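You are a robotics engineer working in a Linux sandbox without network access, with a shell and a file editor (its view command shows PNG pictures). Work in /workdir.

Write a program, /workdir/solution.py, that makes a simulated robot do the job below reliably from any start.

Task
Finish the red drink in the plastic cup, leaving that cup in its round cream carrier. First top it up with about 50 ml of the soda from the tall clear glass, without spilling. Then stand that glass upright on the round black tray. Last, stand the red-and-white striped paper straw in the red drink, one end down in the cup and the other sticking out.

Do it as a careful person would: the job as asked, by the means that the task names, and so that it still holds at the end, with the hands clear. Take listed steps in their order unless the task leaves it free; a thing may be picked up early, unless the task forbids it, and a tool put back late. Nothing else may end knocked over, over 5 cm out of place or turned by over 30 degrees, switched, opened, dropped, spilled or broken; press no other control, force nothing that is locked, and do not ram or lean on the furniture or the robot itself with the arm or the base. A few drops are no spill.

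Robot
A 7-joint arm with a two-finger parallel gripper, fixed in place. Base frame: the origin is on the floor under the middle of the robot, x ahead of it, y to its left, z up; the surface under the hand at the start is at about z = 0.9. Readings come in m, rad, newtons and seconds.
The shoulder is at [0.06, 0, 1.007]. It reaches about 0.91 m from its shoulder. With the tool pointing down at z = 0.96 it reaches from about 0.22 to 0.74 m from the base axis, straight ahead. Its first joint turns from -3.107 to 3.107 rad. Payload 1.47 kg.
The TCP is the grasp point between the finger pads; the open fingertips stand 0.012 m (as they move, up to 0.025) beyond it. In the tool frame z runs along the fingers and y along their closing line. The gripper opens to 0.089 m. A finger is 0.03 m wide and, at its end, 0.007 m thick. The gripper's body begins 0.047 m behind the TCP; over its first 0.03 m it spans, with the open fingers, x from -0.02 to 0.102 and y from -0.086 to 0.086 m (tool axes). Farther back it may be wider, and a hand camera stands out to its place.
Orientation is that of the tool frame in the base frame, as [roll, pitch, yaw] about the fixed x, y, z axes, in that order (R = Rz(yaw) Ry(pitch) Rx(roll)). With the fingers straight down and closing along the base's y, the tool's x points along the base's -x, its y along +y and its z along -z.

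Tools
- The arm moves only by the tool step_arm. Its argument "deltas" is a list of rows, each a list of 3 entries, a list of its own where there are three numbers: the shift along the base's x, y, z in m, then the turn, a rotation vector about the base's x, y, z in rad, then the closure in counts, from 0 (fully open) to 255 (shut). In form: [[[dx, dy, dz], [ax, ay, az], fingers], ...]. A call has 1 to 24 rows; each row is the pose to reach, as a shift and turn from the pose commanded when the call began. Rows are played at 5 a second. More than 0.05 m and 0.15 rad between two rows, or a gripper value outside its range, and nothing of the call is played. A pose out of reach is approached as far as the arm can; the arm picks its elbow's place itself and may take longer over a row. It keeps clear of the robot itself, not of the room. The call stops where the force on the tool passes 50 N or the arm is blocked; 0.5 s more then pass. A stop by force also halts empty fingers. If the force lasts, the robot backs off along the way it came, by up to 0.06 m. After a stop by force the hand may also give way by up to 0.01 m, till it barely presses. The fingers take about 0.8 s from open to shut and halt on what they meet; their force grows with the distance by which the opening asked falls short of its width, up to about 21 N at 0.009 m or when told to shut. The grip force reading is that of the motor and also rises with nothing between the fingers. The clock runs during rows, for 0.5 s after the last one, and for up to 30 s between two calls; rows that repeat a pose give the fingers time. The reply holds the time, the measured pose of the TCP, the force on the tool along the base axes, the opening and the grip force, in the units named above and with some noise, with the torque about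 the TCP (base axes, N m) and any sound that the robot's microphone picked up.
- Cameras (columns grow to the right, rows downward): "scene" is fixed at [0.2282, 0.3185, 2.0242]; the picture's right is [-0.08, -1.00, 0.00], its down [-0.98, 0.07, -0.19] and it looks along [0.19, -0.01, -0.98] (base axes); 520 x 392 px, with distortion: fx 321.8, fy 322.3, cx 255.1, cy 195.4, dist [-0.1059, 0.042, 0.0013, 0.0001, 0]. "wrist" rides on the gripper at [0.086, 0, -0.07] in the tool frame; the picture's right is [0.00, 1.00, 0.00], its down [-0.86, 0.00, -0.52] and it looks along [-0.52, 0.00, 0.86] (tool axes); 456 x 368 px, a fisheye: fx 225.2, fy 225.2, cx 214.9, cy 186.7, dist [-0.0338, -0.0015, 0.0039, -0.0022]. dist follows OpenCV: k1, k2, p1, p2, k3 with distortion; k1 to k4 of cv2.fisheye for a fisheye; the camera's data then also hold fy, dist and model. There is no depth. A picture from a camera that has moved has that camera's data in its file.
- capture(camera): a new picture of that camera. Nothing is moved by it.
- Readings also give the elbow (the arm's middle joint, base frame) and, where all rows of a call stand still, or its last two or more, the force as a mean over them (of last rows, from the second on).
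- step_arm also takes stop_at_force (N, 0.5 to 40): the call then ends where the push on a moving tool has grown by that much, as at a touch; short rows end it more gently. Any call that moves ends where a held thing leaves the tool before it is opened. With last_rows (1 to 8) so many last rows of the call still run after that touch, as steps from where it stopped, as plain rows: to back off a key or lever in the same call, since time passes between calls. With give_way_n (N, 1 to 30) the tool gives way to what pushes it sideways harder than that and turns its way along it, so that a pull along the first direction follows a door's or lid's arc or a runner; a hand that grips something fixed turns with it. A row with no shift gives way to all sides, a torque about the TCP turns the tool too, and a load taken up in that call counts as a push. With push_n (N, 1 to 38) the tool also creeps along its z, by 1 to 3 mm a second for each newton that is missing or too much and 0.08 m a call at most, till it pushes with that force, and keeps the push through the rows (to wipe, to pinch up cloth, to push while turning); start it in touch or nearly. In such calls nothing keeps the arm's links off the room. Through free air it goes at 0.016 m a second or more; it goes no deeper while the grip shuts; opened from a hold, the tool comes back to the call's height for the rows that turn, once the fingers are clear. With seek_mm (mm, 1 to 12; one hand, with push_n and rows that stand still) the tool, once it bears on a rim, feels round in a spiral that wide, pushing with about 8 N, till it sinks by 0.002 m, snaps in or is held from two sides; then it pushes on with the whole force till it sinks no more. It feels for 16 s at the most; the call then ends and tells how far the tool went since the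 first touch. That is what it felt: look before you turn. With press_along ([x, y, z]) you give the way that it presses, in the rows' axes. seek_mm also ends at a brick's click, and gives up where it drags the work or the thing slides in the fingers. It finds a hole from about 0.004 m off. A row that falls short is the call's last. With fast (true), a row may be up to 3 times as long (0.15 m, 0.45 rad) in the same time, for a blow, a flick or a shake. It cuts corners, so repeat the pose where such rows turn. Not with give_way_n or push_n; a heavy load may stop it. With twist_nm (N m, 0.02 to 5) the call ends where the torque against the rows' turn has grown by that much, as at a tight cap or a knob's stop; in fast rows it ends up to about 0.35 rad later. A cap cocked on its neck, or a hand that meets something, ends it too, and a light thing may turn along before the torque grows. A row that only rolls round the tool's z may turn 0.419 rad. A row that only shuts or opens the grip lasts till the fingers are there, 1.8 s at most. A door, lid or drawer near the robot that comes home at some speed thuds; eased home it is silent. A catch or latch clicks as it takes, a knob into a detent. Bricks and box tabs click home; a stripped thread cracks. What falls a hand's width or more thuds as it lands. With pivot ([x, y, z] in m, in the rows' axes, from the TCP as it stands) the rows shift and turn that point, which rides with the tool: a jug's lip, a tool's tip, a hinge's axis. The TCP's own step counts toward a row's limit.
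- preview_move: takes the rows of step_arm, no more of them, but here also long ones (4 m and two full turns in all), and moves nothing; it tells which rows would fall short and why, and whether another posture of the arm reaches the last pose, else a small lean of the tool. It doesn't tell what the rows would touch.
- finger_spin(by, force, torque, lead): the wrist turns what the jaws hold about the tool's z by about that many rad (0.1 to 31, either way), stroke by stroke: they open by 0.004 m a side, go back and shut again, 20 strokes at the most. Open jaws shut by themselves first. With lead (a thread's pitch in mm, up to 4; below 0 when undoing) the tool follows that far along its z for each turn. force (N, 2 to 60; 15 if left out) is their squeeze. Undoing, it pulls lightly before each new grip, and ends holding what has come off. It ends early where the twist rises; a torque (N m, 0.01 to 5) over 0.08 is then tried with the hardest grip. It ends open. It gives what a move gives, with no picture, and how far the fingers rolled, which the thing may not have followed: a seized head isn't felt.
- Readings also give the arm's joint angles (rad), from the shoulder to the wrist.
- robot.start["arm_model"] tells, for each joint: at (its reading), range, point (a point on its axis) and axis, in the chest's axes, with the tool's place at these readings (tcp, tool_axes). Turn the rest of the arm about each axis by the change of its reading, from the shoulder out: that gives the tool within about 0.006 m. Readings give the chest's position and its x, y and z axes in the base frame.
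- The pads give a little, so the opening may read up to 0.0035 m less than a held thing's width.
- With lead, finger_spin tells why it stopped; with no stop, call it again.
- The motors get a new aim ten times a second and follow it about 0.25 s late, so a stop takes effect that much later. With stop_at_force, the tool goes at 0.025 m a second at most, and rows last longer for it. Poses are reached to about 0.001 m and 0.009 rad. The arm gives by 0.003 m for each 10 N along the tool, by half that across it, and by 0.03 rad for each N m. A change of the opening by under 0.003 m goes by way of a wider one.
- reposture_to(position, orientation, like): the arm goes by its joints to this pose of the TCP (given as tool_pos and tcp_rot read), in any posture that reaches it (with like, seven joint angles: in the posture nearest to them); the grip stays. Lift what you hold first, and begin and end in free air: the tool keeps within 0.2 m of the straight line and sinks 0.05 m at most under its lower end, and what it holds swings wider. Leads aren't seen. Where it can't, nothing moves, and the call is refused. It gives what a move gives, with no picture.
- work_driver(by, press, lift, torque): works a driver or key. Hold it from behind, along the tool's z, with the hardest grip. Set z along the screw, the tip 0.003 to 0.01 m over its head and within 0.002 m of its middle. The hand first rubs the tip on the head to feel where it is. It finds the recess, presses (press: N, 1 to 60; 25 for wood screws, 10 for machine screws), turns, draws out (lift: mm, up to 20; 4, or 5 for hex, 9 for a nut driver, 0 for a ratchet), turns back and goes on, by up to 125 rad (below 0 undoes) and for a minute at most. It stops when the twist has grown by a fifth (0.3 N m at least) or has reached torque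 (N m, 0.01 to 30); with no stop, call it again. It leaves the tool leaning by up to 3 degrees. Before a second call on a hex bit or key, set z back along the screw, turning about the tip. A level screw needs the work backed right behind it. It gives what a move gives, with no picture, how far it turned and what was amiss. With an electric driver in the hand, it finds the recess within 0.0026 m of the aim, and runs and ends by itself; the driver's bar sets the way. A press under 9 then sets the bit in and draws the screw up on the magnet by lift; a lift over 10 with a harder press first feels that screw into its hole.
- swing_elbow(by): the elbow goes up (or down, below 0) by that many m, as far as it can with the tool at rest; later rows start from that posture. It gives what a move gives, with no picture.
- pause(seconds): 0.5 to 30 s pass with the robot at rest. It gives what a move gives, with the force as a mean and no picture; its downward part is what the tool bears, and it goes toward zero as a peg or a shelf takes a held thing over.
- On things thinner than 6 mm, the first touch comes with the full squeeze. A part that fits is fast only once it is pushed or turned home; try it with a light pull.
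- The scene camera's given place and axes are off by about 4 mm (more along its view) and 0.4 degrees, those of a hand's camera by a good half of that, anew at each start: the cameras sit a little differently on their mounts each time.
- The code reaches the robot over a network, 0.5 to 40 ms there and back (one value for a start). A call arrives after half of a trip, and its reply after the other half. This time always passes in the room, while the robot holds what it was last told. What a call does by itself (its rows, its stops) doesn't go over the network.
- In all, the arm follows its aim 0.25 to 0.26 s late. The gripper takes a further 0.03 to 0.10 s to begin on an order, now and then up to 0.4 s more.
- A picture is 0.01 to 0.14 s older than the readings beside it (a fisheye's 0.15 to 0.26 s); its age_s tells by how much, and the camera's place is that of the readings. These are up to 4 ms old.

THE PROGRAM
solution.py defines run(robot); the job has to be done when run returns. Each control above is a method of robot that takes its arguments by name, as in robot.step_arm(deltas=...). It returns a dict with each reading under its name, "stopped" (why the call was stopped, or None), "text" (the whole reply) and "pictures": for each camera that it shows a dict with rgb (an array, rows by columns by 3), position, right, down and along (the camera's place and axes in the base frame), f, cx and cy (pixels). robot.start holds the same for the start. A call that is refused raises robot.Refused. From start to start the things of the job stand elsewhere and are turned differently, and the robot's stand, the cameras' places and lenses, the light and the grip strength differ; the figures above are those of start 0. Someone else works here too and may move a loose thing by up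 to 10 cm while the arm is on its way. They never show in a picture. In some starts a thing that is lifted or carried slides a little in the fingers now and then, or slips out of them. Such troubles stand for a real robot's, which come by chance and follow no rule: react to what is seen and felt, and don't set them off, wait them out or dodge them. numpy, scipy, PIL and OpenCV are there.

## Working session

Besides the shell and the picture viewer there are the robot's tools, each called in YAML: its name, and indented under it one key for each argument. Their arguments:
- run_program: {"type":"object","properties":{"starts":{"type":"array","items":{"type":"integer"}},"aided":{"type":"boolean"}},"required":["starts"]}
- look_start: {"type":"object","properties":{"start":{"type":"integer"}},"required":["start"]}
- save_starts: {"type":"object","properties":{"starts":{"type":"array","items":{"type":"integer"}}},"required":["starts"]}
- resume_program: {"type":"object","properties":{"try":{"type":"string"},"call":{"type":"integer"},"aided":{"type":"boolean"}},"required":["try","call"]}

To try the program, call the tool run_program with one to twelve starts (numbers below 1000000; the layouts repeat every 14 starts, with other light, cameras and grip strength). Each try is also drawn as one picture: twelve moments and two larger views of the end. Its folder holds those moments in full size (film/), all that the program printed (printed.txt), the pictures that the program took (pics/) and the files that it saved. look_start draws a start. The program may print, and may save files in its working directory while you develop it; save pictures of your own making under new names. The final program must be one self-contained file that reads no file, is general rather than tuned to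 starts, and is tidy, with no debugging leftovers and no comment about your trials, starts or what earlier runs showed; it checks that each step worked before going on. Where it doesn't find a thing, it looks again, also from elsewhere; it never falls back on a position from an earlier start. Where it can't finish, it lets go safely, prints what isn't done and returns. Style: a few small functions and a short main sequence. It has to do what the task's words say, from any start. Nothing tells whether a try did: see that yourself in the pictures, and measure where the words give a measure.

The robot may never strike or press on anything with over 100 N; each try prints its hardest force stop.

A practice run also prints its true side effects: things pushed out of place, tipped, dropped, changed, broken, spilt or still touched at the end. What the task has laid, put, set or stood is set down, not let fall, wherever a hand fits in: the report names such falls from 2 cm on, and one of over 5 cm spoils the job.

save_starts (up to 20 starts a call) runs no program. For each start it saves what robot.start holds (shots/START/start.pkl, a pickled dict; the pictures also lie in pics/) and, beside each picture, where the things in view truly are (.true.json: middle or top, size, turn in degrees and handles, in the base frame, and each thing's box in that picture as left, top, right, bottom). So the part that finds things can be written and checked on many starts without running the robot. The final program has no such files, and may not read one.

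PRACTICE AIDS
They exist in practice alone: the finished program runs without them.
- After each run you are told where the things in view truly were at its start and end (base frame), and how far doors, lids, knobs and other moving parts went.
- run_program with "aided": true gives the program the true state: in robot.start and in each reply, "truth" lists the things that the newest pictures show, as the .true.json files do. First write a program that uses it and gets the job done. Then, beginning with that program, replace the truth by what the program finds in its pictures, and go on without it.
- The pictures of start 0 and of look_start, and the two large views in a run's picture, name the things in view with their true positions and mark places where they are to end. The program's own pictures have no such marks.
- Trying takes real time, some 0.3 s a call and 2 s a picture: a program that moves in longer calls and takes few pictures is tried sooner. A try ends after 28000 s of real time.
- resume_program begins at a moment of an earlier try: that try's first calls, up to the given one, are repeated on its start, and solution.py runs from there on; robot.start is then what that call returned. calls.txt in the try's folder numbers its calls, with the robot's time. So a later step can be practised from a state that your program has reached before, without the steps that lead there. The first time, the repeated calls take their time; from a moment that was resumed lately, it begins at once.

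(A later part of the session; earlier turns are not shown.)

View /tmp/m1.png

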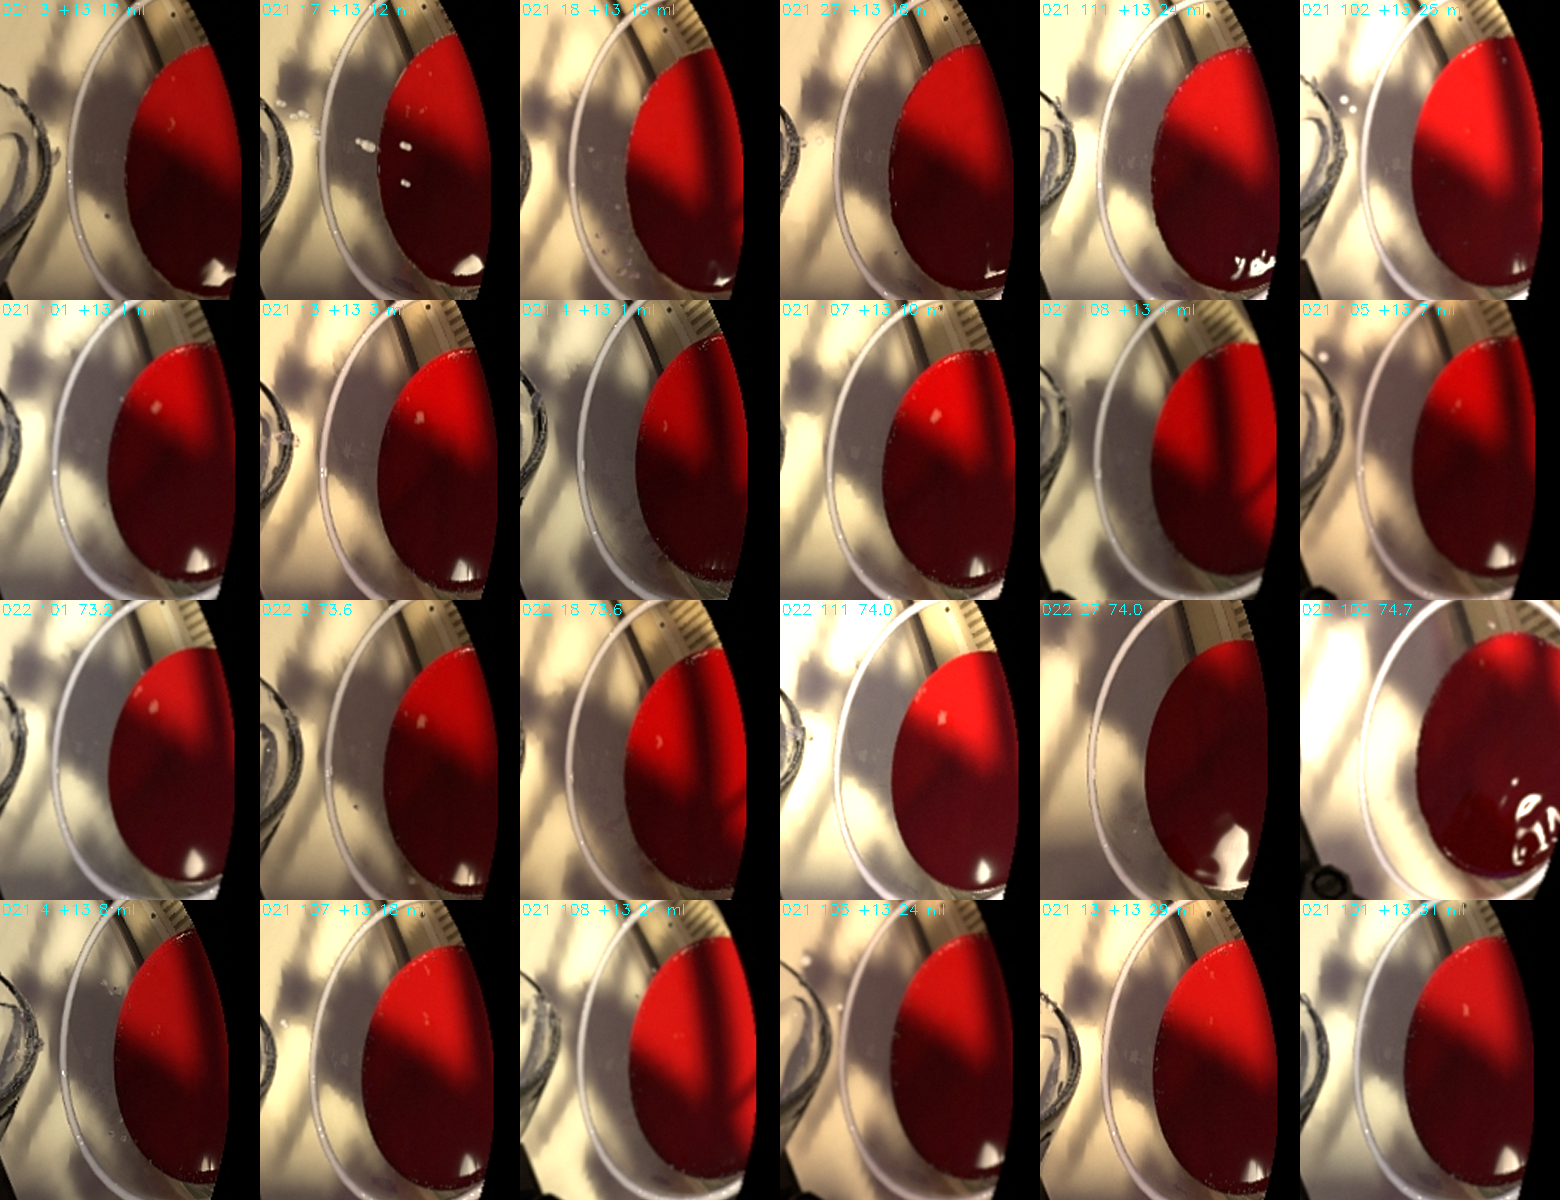

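View /tmp/m.png

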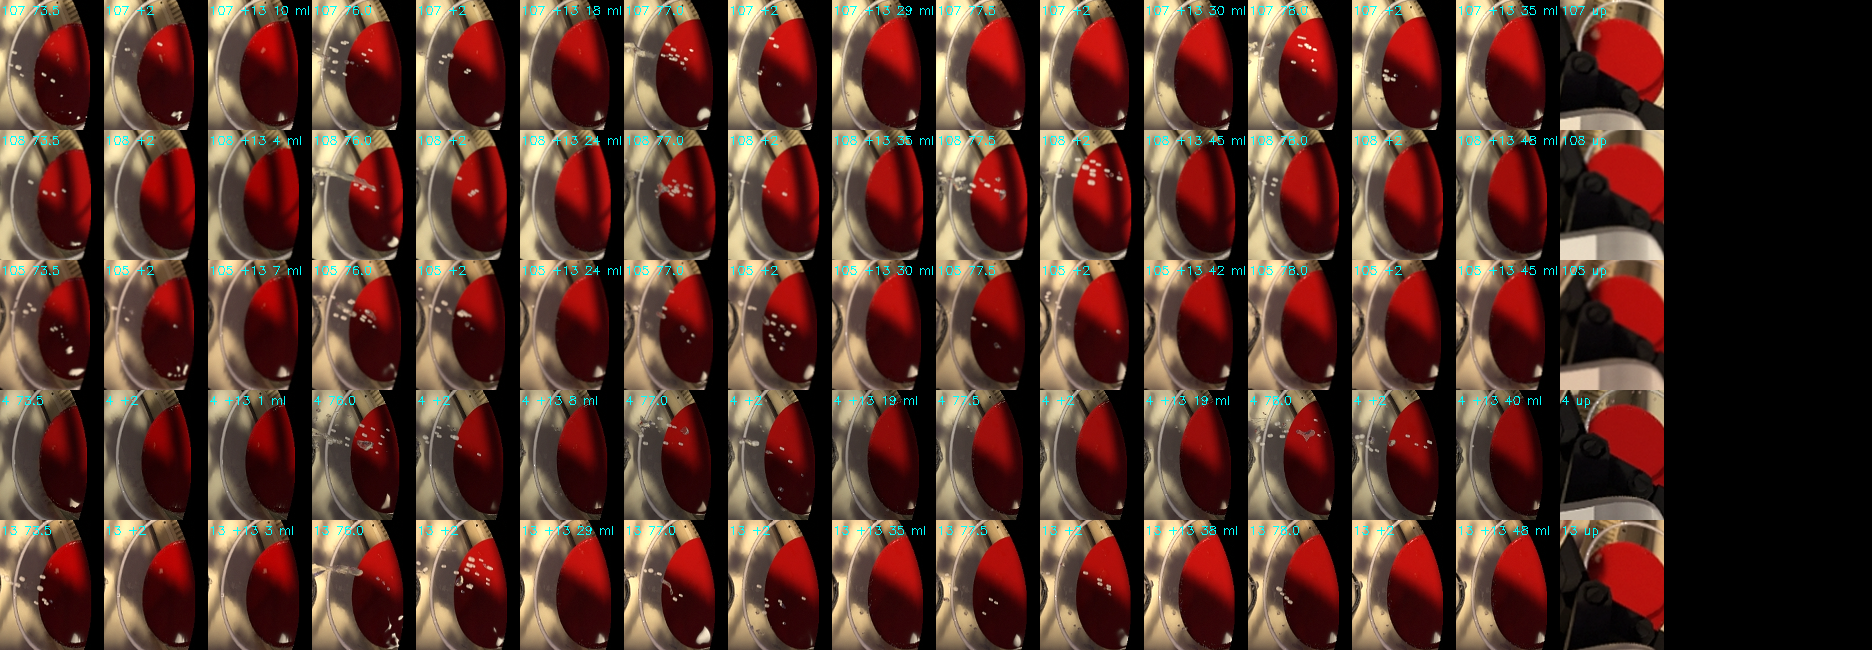

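```bash
cd /workdir; ls; sed -n 1,330p main.py
```

```text
armmodel.py
crop.py
dbg.py
det.py
ds.py
e1.py
e2.py
e3.py
exp1.py
exp2.py
exp3.py
exp4.py
exp5.py
exp6.py
exp7.py
exp8.py
exp9.py
k1.py
lib.py
main.py
main_v1.py
main_v2.py
main_v3.py
main_v4.py
mk.sh
mont.py
pics
pk.py
ring.py
rob.py
runs
sh.sh
shots
solution.py
start0
t1.py
t10.py
t11.py
t12.py
t13.py
t14.py
t15.py
t16.py
t17.py
t18.py
t19.py
t2.py
t20.py
t21.py
t22.py
t23.py
t24.py
t25.py
t26.py
t3.py
t4.py
t5.py
t6.py
t7.py
t8.py
t9.py
"""Top up the red drink with soda, stand the glass on the tray, stand the straw in the drink."""
from contextlib import suppress
from itertools import cycle

import cv2
import numpy as np
from scipy.ndimage import gaussian_filter, gaussian_filter1d, map_coordinates
from scipy.optimize import minimize
from scipy.spatial.transform import Rotation

# The things, in m; *_RIM and *_FLOOR are heights in the base frame.
COUNTER = 0.9
GLASS_H, GLASS_R = 0.15, 0.0305
CUP_R, CUP_RIM, CUP_FLOOR = 0.044, COUNTER + 0.064, COUNTER - 0.04
TRAY_R, TRAY_RIM, TRAY_FLOOR = 0.175, COUNTER + 0.025, COUNTER + 0.005
STRAW_L, STRAW_R, STRIPE = 0.197, 0.003, 0.009
SODA_ML, NEWTON_PER_ML, ML_PER_RAD = 50.0, 0.00981, 550.0

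# The robot. HAND: spheres (x, y, z, radius) round the open hand, in tool axes.
SHOULDER, MAST = np.array([0.06, 0.0, 0.0]), np.array([-0.10, 0.17, 0.0])
OPENING = 0.089
HAND = np.array([[0, 0.052, 0, 0.018], [0, -0.052, 0, 0.018], [0, 0.062, -0.045, 0.025],
                 [0, -0.062, -0.045, 0.025], [0, 0.03, -0.085, 0.042], [0, -0.03, -0.085, 0.042],
                 [0, 0, -0.12, 0.056], [0, 0, -0.17, 0.052], [0, 0, -0.23, 0.055],
                 [0.086, 0, -0.075, 0.025]])
NARROW_HAND = np.vstack([HAND[:4] * [1, 0.6, 1, 1], HAND[4:]])
# Outline (y, z) of a finger's back while it holds the glass.
FINGER_BACK = [(0.039, 0.022), (0.043, 0.0), (0.05, -0.018), (0.06, -0.03), (0.073, -0.043),
               (0.075, -0.06), (0.06, -0.09)]

# The holds. A "dip" is how far the fingers point below the level; the "stub" is the straw's short end.
GLASS_DIP, GLASS_HOLD, GLASS_AHEAD, GLASS_LIFT = np.radians(13), 0.068, 0.004, 0.035
STRAW_STUB, STRAW_DEPTH, STRAW_LEAN = 0.04, 0.022, np.radians(26)
HIGH = COUNTER + 0.27
UP = np.array([0.0, 0.0, 1.0])


class Trouble(Exception):
    """A step did not work out."""


# ---------------------------------------------------------------- geometry

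def level(angle):
    return np.stack([np.cos(angle), np.sin(angle), np.zeros_like(angle)], -1)


def turn(rotvec):
    return Rotation.from_rotvec(rotvec).as_matrix()


def rotvec(matrix):
    return Rotation.from_matrix(matrix).as_rotvec()


def wrap(angle):
    return (angle + np.pi) % (2 * np.pi) - np.pi


def at_height(point, z):
    return np.array([point[0], point[1], z])


def apart(a, b):
    return np.linalg.norm((a - b)[..., :2], axis=-1)


def bearing(point):
    return np.arctan2(point[1] - SHOULDER[1], point[0] - SHOULDER[0])


def slant(p, R):
    """How far the hand's heading is turned from straight away from the shoulder."""
    x, y, _ = R[:, 0] + R[:, 2]
    return wrap(np.arctan2(y, x) - bearing(p))


def tool_axes(heading, dip):
    """Fingers along the heading and dipped, the camera's side up and ahead."""
    z = np.cos(dip) * level(heading) - np.sin(dip) * UP
    x = np.sin(dip) * level(heading) + np.cos(dip) * UP
    return np.column_stack([x, np.cross(z, x), z])


def grid(*axes):
    return np.stack(np.meshgrid(*axes), -1).reshape(-1, len(axes))


def circle(n):
    return level(np.linspace(0, 2 * np.pi, n, endpoint=False))


# ---------------------------------------------------------------- the arm

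class Chain:
    """The arm's kinematics, to judge poses before going there."""

    def __init__(self, start):
        model, axes = start["arm_model"], np.array(start["chest axes"]).T
        self.zero, (self.low, self.high) = np.array(model["at"]), np.array(model["range"]).T
        self.points = np.array(model["point"] + [model["tcp"]]) @ axes.T + start["chest position"]
        self.axes = np.array(model["axis"]) @ axes.T
        self.tool = axes @ np.array(model["tool_axes"]).T

    def forward(self, q):
        R, points, axes = np.eye(3), [self.points[0]], []
        for i, step in enumerate(turn(self.axes * (q - self.zero)[:, None])):
            axes.append(R @ self.axes[i])
            R = R @ step
            points.append(points[-1] + R @ (self.points[i + 1] - self.points[i]))
        return np.array(points), np.array(axes), R @ self.tool

    def posture(self, p, R):
        """Joint angles with the elbow on top, or None if the pose is out of reach."""
        swing = slant(p, R)
        flat = np.sign(swing) * np.hypot(R[0, 2], R[1, 2])
        q = np.array([bearing(p) - 0.3 * flat, 0.3, 0, 1.9, 1.7 * flat, 1.2, -0.5 * swing - 1.8 * flat])
        for _ in range(40):
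            points, axes, now = self.forward(q)
            error = np.r_[p - points[7], 0.3 * rotvec(R @ now.T)]
            if np.linalg.norm(error) < 5e-4:
                return q
            J = np.vstack([np.cross(axes, points[7] - points[:7]).T, 0.3 * axes.T])
            J[:, 2] = 0
            step = J.T @ np.linalg.solve(J @ J.T + 1e-4 * np.eye(6), error)
            q = np.clip(q + step * min(1, 0.4 / np.abs(step).max()), self.low, self.high)
        return None

    def within_reach(self, p, R):
        """The point itself, or drawn in toward the shoulder as far as need be."""
        for point in p - np.outer(np.arange(0, 0.2, 0.02), level(bearing(p))):
            q = self.posture(point, R)
            if q is not None and q[3] > 0.3:
                return point
        return p

    def ease(self, p, R, obstacles, hand):
        """Up to 1 for a pose with room to spare, below 0 for one that is impossible."""
        q = self.posture(p, R)
        if q is None:
            return -9.0
        points = self.forward(q)[0]
        centres = np.vstack([p + hand[:, :3] @ R.T, np.linspace(points[3], points[4], 6)])
        radii = np.r_[hand[:, 3], np.linspace(0.1, 0.07, 6)]
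        gaps = [np.hypot(np.maximum(apart(centres, spot) - radius, 0), np.maximum(centres[:, 2] - top, 0))
                for spot, radius, top in obstacles + [(MAST, 0.03, 9.0)]]
        joint_room = min((q - self.low).min(), (self.high - q).min(), abs(q[5]) - 0.2, q[3] - 0.4)
        return min(1.0, (np.array(gaps) - radii).min() / 0.025, joint_room / 0.4)


class Arm:
    """Moves to absolute poses, grips, weighs and takes pictures."""

    def __init__(self, robot):
        self.robot, self.state, self.chain = robot, robot.start, Chain(robot.start)
        self.aim, self.closure = self.pose(), 0

    def pose(self):
        return np.array(self.state["tool_pos"]), Rotation.from_euler("xyz", self.state["tcp_rot"]).as_matrix()

    def width(self):
        return self.state["grip_width"]

    def play(self, poses, **options):
        """One call of up to 24 rows; returns why it stopped early, if it did."""
        p0, R0 = self.aim
        rows = [[(p - p0).tolist(), rotvec(R @ R0.T).tolist(), self.closure] for p, R in poses]
        self.state = self.robot.step_arm(deltas=rows, **options)
        (p, R), (goal, axes) = self.pose(), poses[-1]
        short = np.linalg.norm(p - goal) > 0.012 or np.linalg.norm(rotvec(R @ axes.T)) > 0.07
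        stop = self.state["stopped"] or ("it fell short" if short else None)
        self.aim = (p, R) if stop else (goal, axes)
        return stop

    def follow(self, poses):
        for i in range(0, len(poses), 24):
            stop = self.play(poses[i:i + 24])
            if stop:
                raise Trouble(f"the arm stopped: {stop}")

    def split(self, p, R):
        """The move to a pose as a swing round the shoulder, and the shift and twist that are then left."""
        p0, R0 = self.aim
        swing = bearing(p) - bearing(p0)
        back = turn(-swing * UP)
        return swing, back @ (p - SHOULDER) - (p0 - SHOULDER), rotvec(back @ R @ R0.T)

    def between(self, p, R, share):
        (p0, R0), (swing, shift, twist) = self.aim, self.split(p, R)
        swung = turn(share * swing * UP)
        return SHOULDER + swung @ (p0 - SHOULDER + share * shift), swung @ turn(share * twist) @ R0

    def way(self, p, R, pace=0.025):
        """Rows that start and stop smoothly, at most `pace` apart."""
        swing, shift, twist = self.split(p, R)
        length = np.linalg.norm(shift) + abs(swing) * max(apart(p, SHOULDER), apart(self.aim[0], SHOULDER))
        n = int(np.ceil(1.6 * max(length / pace, (abs(swing) + np.linalg.norm(twist)) / 0.12) - 0.01))
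        return [self.between(p, R, share) for share in (1 - np.cos(np.linspace(0, np.pi, n + 1))) / 2]

    def move(self, p, R, pace=0.025):
        self.follow(self.way(p, R, pace)[1:])

    def shift(self, by, pace=0.015):
        self.move(self.aim[0] + by, self.aim[1], pace)

    def rise(self, z):
        p, R = self.aim
        if p[2] < z - 0.005:
            self.move(self.chain.within_reach(at_height(p, z), R), R)

    def fly(self, p, R):
        """With an empty hand: pass high over everything, take the planned posture and come down."""
        self.rise(HIGH)
        over = self.chain.within_reach(at_height(p, max(p[2], HIGH)), R)
        q = self.chain.posture(over, R)
        if q is None:
            raise Trouble("a pose is out of reach")
        if np.abs(q - self.state["joint angles"]).max() > 0.6:
            with suppress(self.robot.Refused):
                angles = Rotation.from_matrix(R).as_euler("xyz")
                self.state = self.robot.reposture_to(position=over.tolist(), orientation=angles.tolist(),
                                                     like=q.tolist())
                self.aim = self.pose()
        self.move(over, R)
        self.move(p, R)

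    def feel(self, poses, force):
        """Follow the rows slowly until something bears on the tool; tells whether it did."""
        return any(self.play(poses[i:i + 24], stop_at_force=force) for i in range(0, len(poses), 24))

    def touch_down(self, depth):
        p, R = self.aim
        return self.feel([(p - d * UP, R) for d in np.arange(0.001, depth, 0.001)], 3.0)

    def grip(self, opening):
        self.closure = int(round(255 * (1 - opening / OPENING)))
        self.play([self.aim] * 2)

    def weigh(self, seconds):
        """The load on the tool in N, as a mean over that time."""
        parts = int(np.ceil(seconds / 30))
        return -np.mean([self.robot.pause(seconds=seconds / parts)["mean force"][2] for _ in range(parts)])

    def wait(self, seconds):
        self.state = self.robot.pause(seconds=seconds)

    def look(self, camera="wrist"):
        self.wait(0.5)
        return View(self.robot.capture(camera=camera)["pictures"][camera])


# ---------------------------------------------------------------- seeing

class View:
    """A picture (logarithm of its colours) and the way into it from the base frame."""

    def __init__(self, picture):
        self.image = np.log(picture["rgb"].astype(np.float32) + 10)
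        self.position = np.array(picture["position"])
        self.axes = np.array([picture["right"], picture["down"], picture["along"]])
        self.focal, self.centre = [picture["f"], picture["fy"]], [picture["cx"], picture["cy"]]
        self.dist, self.fisheye = picture["dist"], picture["model"] == "fisheye"

    def pixels(self, points):
        x, y, z = np.moveaxis((points - self.position) @ self.axes.T, -1, 0)
        k = self.dist
        if self.fisheye:
            r = np.hypot(x, y) + 1e-9
            angle = np.arctan2(r, z)
            scale = angle * np.polyval([k[3], k[2], k[1], k[0], 1], np.minimum(angle, 1.4) ** 2) / r
            u, v = x * scale, y * scale
        else:
            x, y = x / z, y / z
            r2 = x * x + y * y
            scale = np.polyval([k[4], k[1], k[0], 1], r2)
            u = x * scale + 2 * k[2] * x * y + k[3] * (r2 + 2 * x * x)
            v = y * scale + 2 * k[3] * x * y + k[2] * (r2 + 2 * y * y)
        return np.stack([u, v], -1) * self.focal + self.centre

    def sample(self, layer, points):
        return map_coordinates(layer, np.moveaxis(self.pixels(points), -1, 0)[::-1], order=1)


class Plan:
    """A view redrawn from above for one height: the whole reach, or closely round a spot."""

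    def __init__(self, view, z, near, cell):
        middle, half = (np.array([0.4, 0.05]), 0.8) if near is None else (near, 0.2)
        steps = np.arange(-half, half, cell)
        x, y = np.meshgrid(middle[0] + steps, middle[1] + steps)
        self.points, self.cell = np.dstack([x, y, np.full_like(x, z)]), cell
        uv = view.pixels(self.points).astype(np.float32)
        self.seen = ((uv > 1) & (uv < np.array(view.image.shape[1::-1]) - 2)).all(2)
        self.image = cv2.remap(view.image, uv, None, cv2.INTER_CUBIC, borderMode=cv2.BORDER_REPLICATE)
        self.grey = self.image.mean(2)

    def beside(self, layer, offset):
        matrix = np.c_[np.eye(2), offset[:2] / self.cell]
        return cv2.warpAffine(layer, matrix, layer.shape[::-1], flags=cv2.INTER_LINEAR | cv2.WARP_INVERSE_MAP,
                              borderMode=cv2.BORDER_REPLICATE)

    def blur(self, layer, size):
        return cv2.GaussianBlur(layer, (0, 0), size / self.cell)

    def best(self, score, least):
        """Index of the best cell ahead and within the arm's reach, or None if none scores enough."""
        reach = apart(self.points, SHOULDER)
        score = np.where(self.seen & (self.points[..., 0] > 0) & (reach > 0.17) & (reach < 0.95), score, -9)
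        index = np.unravel_index(score.argmax(), score.shape)
        return index if score[index] >= least else None

    def spot(self, score, least):
        index = self.best(score, least)
        return index and at_height(self.points[index], 0.0)


def find_cup(view, near=None):
    """The middle of a red disc."""
    plan = Plan(view, CUP_RIM - 0.027, near, 0.003 if near is None else 0.001)
    red = np.clip((plan.image[..., 0] - plan.image[..., 1] - 0.5) / 0.8, 0, 1)
    score = np.mean([plan.beside(red, 0.015 * u) - plan.beside(red, 0.052 * u) for u in circle(16)], 0)
    spot = plan.spot(score, 0.5)
    if spot is None:
        return None
    return at_height(plan.points[(red > 0.6) & (apart(plan.points, spot) < 0.06)].mean(0), 0.0)


def find_glass(view, near=None):
    """The middle of a thin dark ring at the rim's height, with plain counter round it."""
    plan = Plan(view, COUNTER + GLASS_H, near, 0.0015 if near is None else 0.001)
```

```bash
cd /workdir; sed -n 330,660p main.py
```

```text
    plan = Plan(view, COUNTER + GLASS_H, near, 0.0015 if near is None else 0.001)
    blue, score = plan.image[..., 2].copy(), 0
    for u in circle(32)[:16]:
        flanks = [np.maximum(plan.beside(blue, 0.0035 * v), plan.beside(blue, 0.006 * v)) for v in (u, -u)]
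        line = np.clip((np.minimum(*flanks) - blue) / 0.15, -0.5, 1)
        score = score + (plan.beside(line, GLASS_R * u) + plan.beside(line, -GLASS_R * u)) / 32
    busy = np.clip(np.abs(plan.blur(plan.grey, 0.002) - plan.blur(plan.grey, 0.005)) / 0.05, 0, 1)
    score -= 0.5 * np.mean([plan.beside(busy, 0.05 * u) for u in circle(16)], 0)
    return plan.spot(plan.blur(score, 0.0008), 0.3)


def find_tray(view):
    """The middle of a dark disc of the tray's size."""
    plan = Plan(view, TRAY_RIM - 0.005, None, 0.004)
    rings = [[plan.beside(plan.grey, (TRAY_R + d) * u) for u in circle(32)] for d in (0.012, -0.01, -0.055)]
    score = np.clip((np.array(rings[0]) - np.maximum(rings[1], rings[2])) / 0.5, -0.3, 1).mean(0)
    return plan.spot(plan.blur(score, 0.004), 0.43)


def redness(image):
    return image @ np.float32([1, -2, 1])


def find_straw(view, near=None):
    """Middle and direction (x, y, angle) of a thin red line of the straw's length on something plain."""
    plan = Plan(view, COUNTER + STRAW_R, near, 0.003 if near is None else 0.0015)
    red, half = plan.blur(redness(plan.image), 0.002), int(STRAW_L / 2 / plan.cell)
    directions, scores = circle(120)[:60], []
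    for u in directions:
        across = 0.01 * np.cross(UP, u)
        flanks = plan.beside(red, across), plan.beside(red, -across)
        greys = plan.beside(plan.grey, 1.4 * across), plan.beside(plan.grey, -1.4 * across)
        line = red - (flanks[0] + flanks[1]) / 2 - np.abs(flanks[0] - flanks[1]) / 2
        plain = plan.seen & (np.abs(greys[0] - greys[1]) < 0.4) & (np.minimum(*greys) > 3.3)
        kernel = np.zeros((2 * half + 1,) * 2, np.float32)
        kernel[tuple(np.rint(half + np.outer(u[1::-1], np.arange(-half, half + 1))).astype(int))] = 1
        scores.append(cv2.filter2D(np.clip(line / 0.08, -0.5, 1) * plain, -1, kernel / kernel.sum()))
    index = plan.best(np.max(scores, 0), 0.55 if near is None else 0.4)
    return index and trace_straw(view, plan.points[index], directions[np.argmax([s[index] for s in scores])])


def trace_straw(view, middle, along):
    """Refine a straw's line and its ends."""
    s, t, across = np.arange(-0.13, 0.13, 0.001), np.arange(-0.012, 0.0121, 0.0005), np.cross(UP, along)
    strip = view.sample(redness(view.image), middle + s[:, None, None] * along + t[:, None] * across)
    strip = gaussian_filter(strip - np.median(strip, 1, keepdims=True), (3, 2))
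    core = np.abs(s) < 0.07
    slope, offset = np.polyfit(s[core], t[strip[core].argmax(1)], 1)
    profile = map_coordinates(strip, [np.arange(len(s)), (slope * s + offset - t[0]) / 0.0005], order=1)
    profile = np.minimum(profile, 0.7 * np.median(profile[core]))
    centre = s[np.convolve(profile, np.ones(int(STRAW_L / 0.001) + 4), "same").argmax()]
    x, y, _ = middle + centre * along + (slope * centre + offset) * across
    return np.array([x, y, np.arctan2(along[1], along[0]) + slope])


def rim_in_view(view, rim, leeway):
    """Whether a thin dark ring runs where the glass's rim should be, as far as the ground behind it is light."""
    grey, u, steps = gaussian_filter(view.image.mean(2), 0.8), circle(72), np.arange(-leeway, leeway + 1e-4, 0.001)
    points = rim + grid(steps, steps, [-0.003, 0, 0.003])[:, None] + GLASS_R * u
    across = np.cross(np.cross(UP, u), points - view.position)
    across *= 0.003 / np.linalg.norm(across, axis=-1, keepdims=True)
    flank = np.minimum(view.sample(grey, points + across), view.sample(grey, points - across))
    line, light = np.clip((flank - view.sample(grey, points)) / 0.15, -0.5, 1), flank > np.percentile(grey, 85) - 0.8
    score = ((line * light).sum(1) / np.maximum(light.sum(1), 30)).max()
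    return score > 0.33


def fit_rim(view, R, rim, drop, lean):
    """Fit the rim of the glass in the fingers, up to `drop` under `rim`; R: axes ahead, left and up.

    Returns the rim's shift along those axes and its forward lean, or None if no rim is there."""
    grey = view.image.mean(2)
    dark = np.clip(gaussian_filter(grey, 5) - gaussian_filter(grey, 1.2), -0.3, 0.5)
    ring, scale = GLASS_R * circle(72), np.array([1, 1, 1, 20])

    def score(v):
        x, y, z, a = (np.atleast_2d(v) * scale).T[..., None]
        local = np.stack([x + ring[:, 0] * np.cos(a), y + ring[:, 1], z - ring[:, 0] * np.sin(a)], -1)
        return view.sample(dark, rim + local @ R.T).mean(1) - np.abs(z[:, 0])

    seeds = grid(np.linspace(-0.01, 0.01, 11), np.linspace(-0.006, 0.006, 7), np.arange(0.006, -drop, -0.0015),
                 np.arange(-lean, lean + 0.01, 0.04) / 20)
    fits = [minimize(lambda v: -score(v)[0], seed, method="Nelder-Mead", bounds=np.c_[seed - 0.004, seed + 0.004],
                     options=dict(initial_simplex=seed + 0.001 * np.eye(5, 4), xatol=3e-5))
            for seed in seeds[np.argsort(-score(seeds))[:4]]]
    fit = min(fits, key=lambda f: f.fun)
    return fit.x * scale if -fit.fun > 0.12 else None


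def drink_in_view(view, cup):
    """Whether the red drink lies where the cup is taken to be."""
    points = at_height(cup, CUP_RIM - 0.027) + 0.018 * circle(24)
    points = points[np.linalg.norm(view.pixels(points) - view.centre, axis=1) < 0.9 * view.focal[0]]
    return len(points) == 0 or np.mean(view.sample(view.image[..., 0] - view.image[..., 1], points) > 0.4) > 0.6


def stripes(view, origins, directions, s, leeway, contrast):
    """Of many lines, the one with the most evenly spaced red stripes: its index, their strength and their end."""
    red = view.sample(view.image[..., 0] - view.image[..., 1], origins[:, None] + s[:, None] * directions[:, None])
    waves = np.clip((red - gaussian_filter1d(red, 0.004 / (s[1] - s[0]))) / contrast, -1, 1)
    carriers = np.exp(2j * np.pi * s[:, None] / (STRIPE * np.arange(1 - leeway, 1 + leeway, 0.01)))
    spectra = waves @ carriers / len(s)
    line, k = np.unravel_index(np.abs(spectra).argmax(), spectra.shape)
    strength = abs(spectra[line, k])
    match = waves[line] * np.real(carriers[:, k] / spectra[line, k]) * strength
    return line, strength, s[np.cumsum(match - 0.2).argmax()]


def fit_straw(view, p, R):
    """Side offset, angle and stub of a straw that runs between the fingertips of that pose, or None."""
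    sides, angles = grid(np.arange(-0.012, 0.0121, 0.001), np.radians(np.arange(-66, 55, 1.5))).T
    origins = p + STRAW_DEPTH * R[:, 2] + np.outer(sides, R[:, 1])
    directions = np.outer(np.cos(angles), R[:, 0]) - np.outer(np.sin(angles), R[:, 2])
    line, strength, end = stripes(view, origins, directions, np.arange(-0.1, 0.085, 0.0005), 0.35, 0.25)
    return (sides[line], angles[line], end) if strength > 0.1 and end > -0.06 else None


def straw_in_cup(view, cup):
    """Whether a striped straw rises out of the cup at its rim, to whichever side."""
    places, turns, leans = grid(np.radians(np.arange(0, 360, 3)), np.radians(np.arange(-24, 25, 6)),
                                np.radians([18, 24, 30, 36])).T
    origins = at_height(cup, CUP_RIM) + (CUP_R - 0.008) * level(places)
    directions = np.sin(leans)[:, None] * level(places + turns) + np.outer(np.cos(leans), UP)
    return stripes(view, origins, directions, np.arange(0, 0.072, 0.001), 0.1, 0.05)[1] > 0.45


# ---------------------------------------------------------------- finding and planning

class Job:
    """What is known of the things and how far the work has come."""

    def __init__(self, robot):
        self.arm = Arm(robot)
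        self.cup = self.tray = self.glass = self.straw = None
        self.hold = self.full_weight = self.pinch = None
        self.side, self.straw_taken, self.lookouts = 1, False, cycle((-0.6, 0.7, 0.0, 1.1, -0.3, 0.35))

    def obstacles(self, *names):
        """Upright cylinders: middle, radius and top."""
        things = dict(cup=(self.cup, CUP_R, CUP_RIM), tray=(self.tray, TRAY_R, TRAY_RIM),
                      glass=(self.glass, GLASS_R + 0.003, TRAY_FLOOR + GLASS_H))
        return [things[name] for name in names]

    def choose(self, poses_for, headings, obstacles, hand=HAND):
        """The heading whose poses have most room, earlier ones preferred, and that room."""
        things = self.obstacles(*obstacles)
        rooms = [min(self.arm.chain.ease(p, R, things, hand) for p, R in poses_for(h)) for h in headings]
        best = int(np.argmax(np.array(rooms) - 0.01 * np.arange(len(rooms))))
        return headings[best], rooms[best]

    def highest_on_way(self, p, R, margin, obstacles):
        """The top of the highest thing that the TCP passes within that margin on its way to a pose."""
        way = np.array([point for point, _ in self.arm.way(p, R)])
        return max([COUNTER] + [top for spot, radius, top in self.obstacles(*obstacles)
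                                if apart(way, spot).min() < radius + margin])


def slants(spot, *sides):
    """Headings for coming at a spot slantwise, where the wrist is high and free to roll."""
    return bearing(spot) + np.outer(sides, np.radians([50, 43, 57, 36, 64, 29, 72, 22, 80, 15])).ravel()


def search(job, finder, name):
    """Look for a thing with both cameras, with the arm in one place after another."""
    for _ in range(6):
        angle = next(job.lookouts)
        job.arm.fly(at_height(SHOULDER + 0.45 * level(angle), HIGH + 0.08), tool_axes(angle + 0.3, np.radians(70)))
        for camera in ("scene", "wrist"):
            found = finder(job.arm.look(camera))
            if found is not None:
                return found
    raise Trouble(f"the {name} is nowhere to be seen")


def look_closely(job, finder, spot, name):
    """Find a thing exactly with the hand's camera over it, following it if it has been moved."""
    if spot is None:
        spot = search(job, finder, name)
    for _ in range(4):
        for dip in np.radians([55, 42, 30]):
            poses = lambda h: [(at_height(spot - 0.05 * level(h), HIGH), tool_axes(h, dip))]
            heading, room = job.choose(poses, slants(spot, job.side, -job.side), [])
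            if room > 0.3:
                break
        job.arm.fly(*poses(heading)[0])
        seen, spot = spot, finder(job.arm.look(), spot)
        if spot is None:
            spot = search(job, finder, name)
        elif apart(seen, spot) < 0.03:
            return spot
    raise Trouble(f"the {name} cannot be made out from close by")


def survey(job):
    """Find roughly where the things are."""
    view = job.arm.look("scene")
    job.cup, job.tray, job.glass, job.straw = find_cup(view), find_tray(view), find_glass(view), find_straw(view)
    if job.tray is None:
        job.tray = search(job, find_tray, "tray")


# ---------------------------------------------------------------- the glass

class Hold:
    """Where the glass sits in the fingers: its rim ahead of and above the TCP, and the hand's dip."""

    def __init__(self):
        self.rim, self.dip, self.bias = np.array([GLASS_AHEAD, 0, GLASS_HOLD]), GLASS_DIP, np.zeros(4)

    def measure(self, arm, view, drop=0.006, lean=0.0):
        p, R = arm.pose()
        R = R @ tool_axes(0, self.dip).T
        return fit_rim(view, R, p + R @ self.rim, drop, lean)

    def update(self, arm):
        """Follow any sliding of the glass in the fingers; returns the view used."""
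        view = arm.look()
        if arm.width() < 0.05:
            raise Trouble("the glass has left the fingers")
        fit = self.measure(arm, view, drop=self.rim[2] - 0.01, lean=0.16)
        change = np.zeros(4) if fit is None else (fit - self.bias) * [1, 0, 1, 1]
        if np.linalg.norm(change[:3]) > 0.003 or abs(change[3]) > 0.04:
            self.rim = turn([0, -change[3], 0]) @ (self.rim + change[:3])
            self.dip -= change[3]
        return view

    def insist_firm(self):
        if self.rim[2] < 0.038 or abs(self.dip - GLASS_DIP) > 0.25:
            raise Trouble("the glass has slid too far in the fingers")

    def pose(self, foot, heading):
        """The tool's pose that has the glass upright with its foot there."""
        return foot + GLASS_H * UP - turn(heading * UP) @ self.rim, tool_axes(heading, self.dip)

    def pour_pose(self, cup, heading, side, tilt):
        """The glass tilted toward the cup, its lip as low over the cup's middle as there is room for."""
        toward, roll = level(heading - side * np.pi / 2), turn(side * tilt * level(heading))
        R = roll @ tool_axes(heading, self.dip)
        lip = roll @ (turn(heading * UP) @ self.rim + GLASS_R * toward)
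        p = cup - np.interp(tilt, [0, 0.95], [0.085, 0.009]) * toward - lip
        wall = p + lip - np.outer(np.linspace(0, GLASS_H, 16), roll @ UP)
        finger = p + np.array([[x, side * y, z] for x in (-0.017, 0, 0.017) for y, z in FINGER_BACK]) @ R.T
        hull = np.vstack([wall, finger])
        floor = np.interp(apart(hull, cup), [CUP_R + 0.007, CUP_R + 0.025], [CUP_RIM + 0.011, COUNTER + 0.025])
        return p + UP * max((floor - hull[:, 2]).max(), COUNTER + GLASS_LIFT - wall[-1, 2]), R


def stand_off(heading):
    return -0.15 * level(heading) + 0.06 * UP


def stand_heading(job, spot, side):
    """The best heading for taking or leaving the glass at a spot, and its room."""
    def poses(heading):
        p, R = Hold().pose(at_height(spot, COUNTER), heading)
        return [(p + share * stand_off(heading), R) for share in (0, 0.5, 1)]
    return job.choose(poses, slants(spot, side), ["cup", "tray"])


def pour_heading(job, side):
    poses = lambda heading: [Hold().pour_pose(job.cup, heading, side, tilt) for tilt in (0, 1.45)]
    return job.choose(poses, slants(job.cup, side), ["tray"])


def choose_side(job):
    """The hand keeps to one side of the glass from taking it to leaving it."""
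    def room(side):
        plans = stand_heading(job, job.glass, side), pour_heading(job, side), stand_heading(job, job.tray, side)
        return min(room for _, room in plans)
    job.side = 1 if room(1) > room(-1) - 0.2 else -1


def glass_stands(job, p, R, floor, leeway):
    """Whether the glass stands upright in its place, seen from that pose or else from higher up."""
    for lift in (0.0, 0.09):
        job.arm.move(p + lift * UP, R)
        if rim_in_view(job.arm.look(), at_height(job.glass, floor + GLASS_H), leeway):
            return True
    return False


def take_glass(job):
    """Close in on the glass by short steps, looking before each, then grip and lift it."""
    arm, hold = job.arm, Hold()
    job.glass = look_closely(job, find_glass, job.glass, "glass")
    choose_side(job)
    heading, room = stand_heading(job, job.glass, job.side)
    if room < 0:
        raise Trouble("there is no room for the hand at the glass")
    p, R = hold.pose(at_height(job.glass, COUNTER), heading)
    arm.fly(p + stand_off(heading), R)
    for share in (1.0, 0.8, 0.6, 0.42, 0.24):
        if not glass_stands(job, p + share * stand_off(heading), R, COUNTER, 0.009):
            raise Trouble("the glass has been moved")
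    arm.move(p, R, pace=0.012)
    arm.grip(0)
    hold.bias = hold.measure(arm, arm.look())
    if hold.bias is None or np.abs(hold.bias[:2]).max() > 0.01 or not 0.055 < arm.width() < 0.068:
        raise Trouble("the glass is not gripped well")
    job.hold = hold
    arm.shift(GLASS_LIFT * UP, pace=0.01)
    hold.update(arm)
    if arm.weigh(1) < 1.5:
        raise Trouble("the glass has not come up with the hand")


def room_for_glass(job, spot):
    """Whether the glass could be left on the counter there, and be taken again."""
    if job.straw is None or apart(spot, job.cup) < 0.14 or apart(spot, job.tray) < TRAY_R + 0.05:
        return False
    straw = job.straw + np.outer(np.linspace(-0.5, 0.5, 9) * STRAW_L, level(job.straw[2]))
    return apart(spot, straw).min() > 0.05 and stand_heading(job, spot, job.side)[1] > 0.3


def carry_glass(job, spot, heading):
    """Carry the glass upright and low to a spot, by short legs that end at any touch."""
    arm, hold = job.arm, job.hold
    for _ in range(30):
        here, (goal, axes) = at_height(arm.aim[0], 0.0), hold.pose(spot, heading)
        if apart(here, goal) < 0.02:
            return
        if room_for_glass(job, here):
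            job.glass = here
            hold.insist_firm()
        p, R = arm.between(goal, axes, 1 / np.ceil(apart(here, goal) / 0.08))
        foot = max(job.highest_on_way(p, R, 0.055, ["cup", "tray"]) + 0.018, COUNTER + GLASS_LIFT)
        height = foot + GLASS_H - hold.rim[2]
        if arm.aim[0][2] < height - 0.005:
            arm.rise(height)
        else:
            arm.feel(arm.way(at_height(p, arm.aim[0][2]), R)[1:], 2.5)
```

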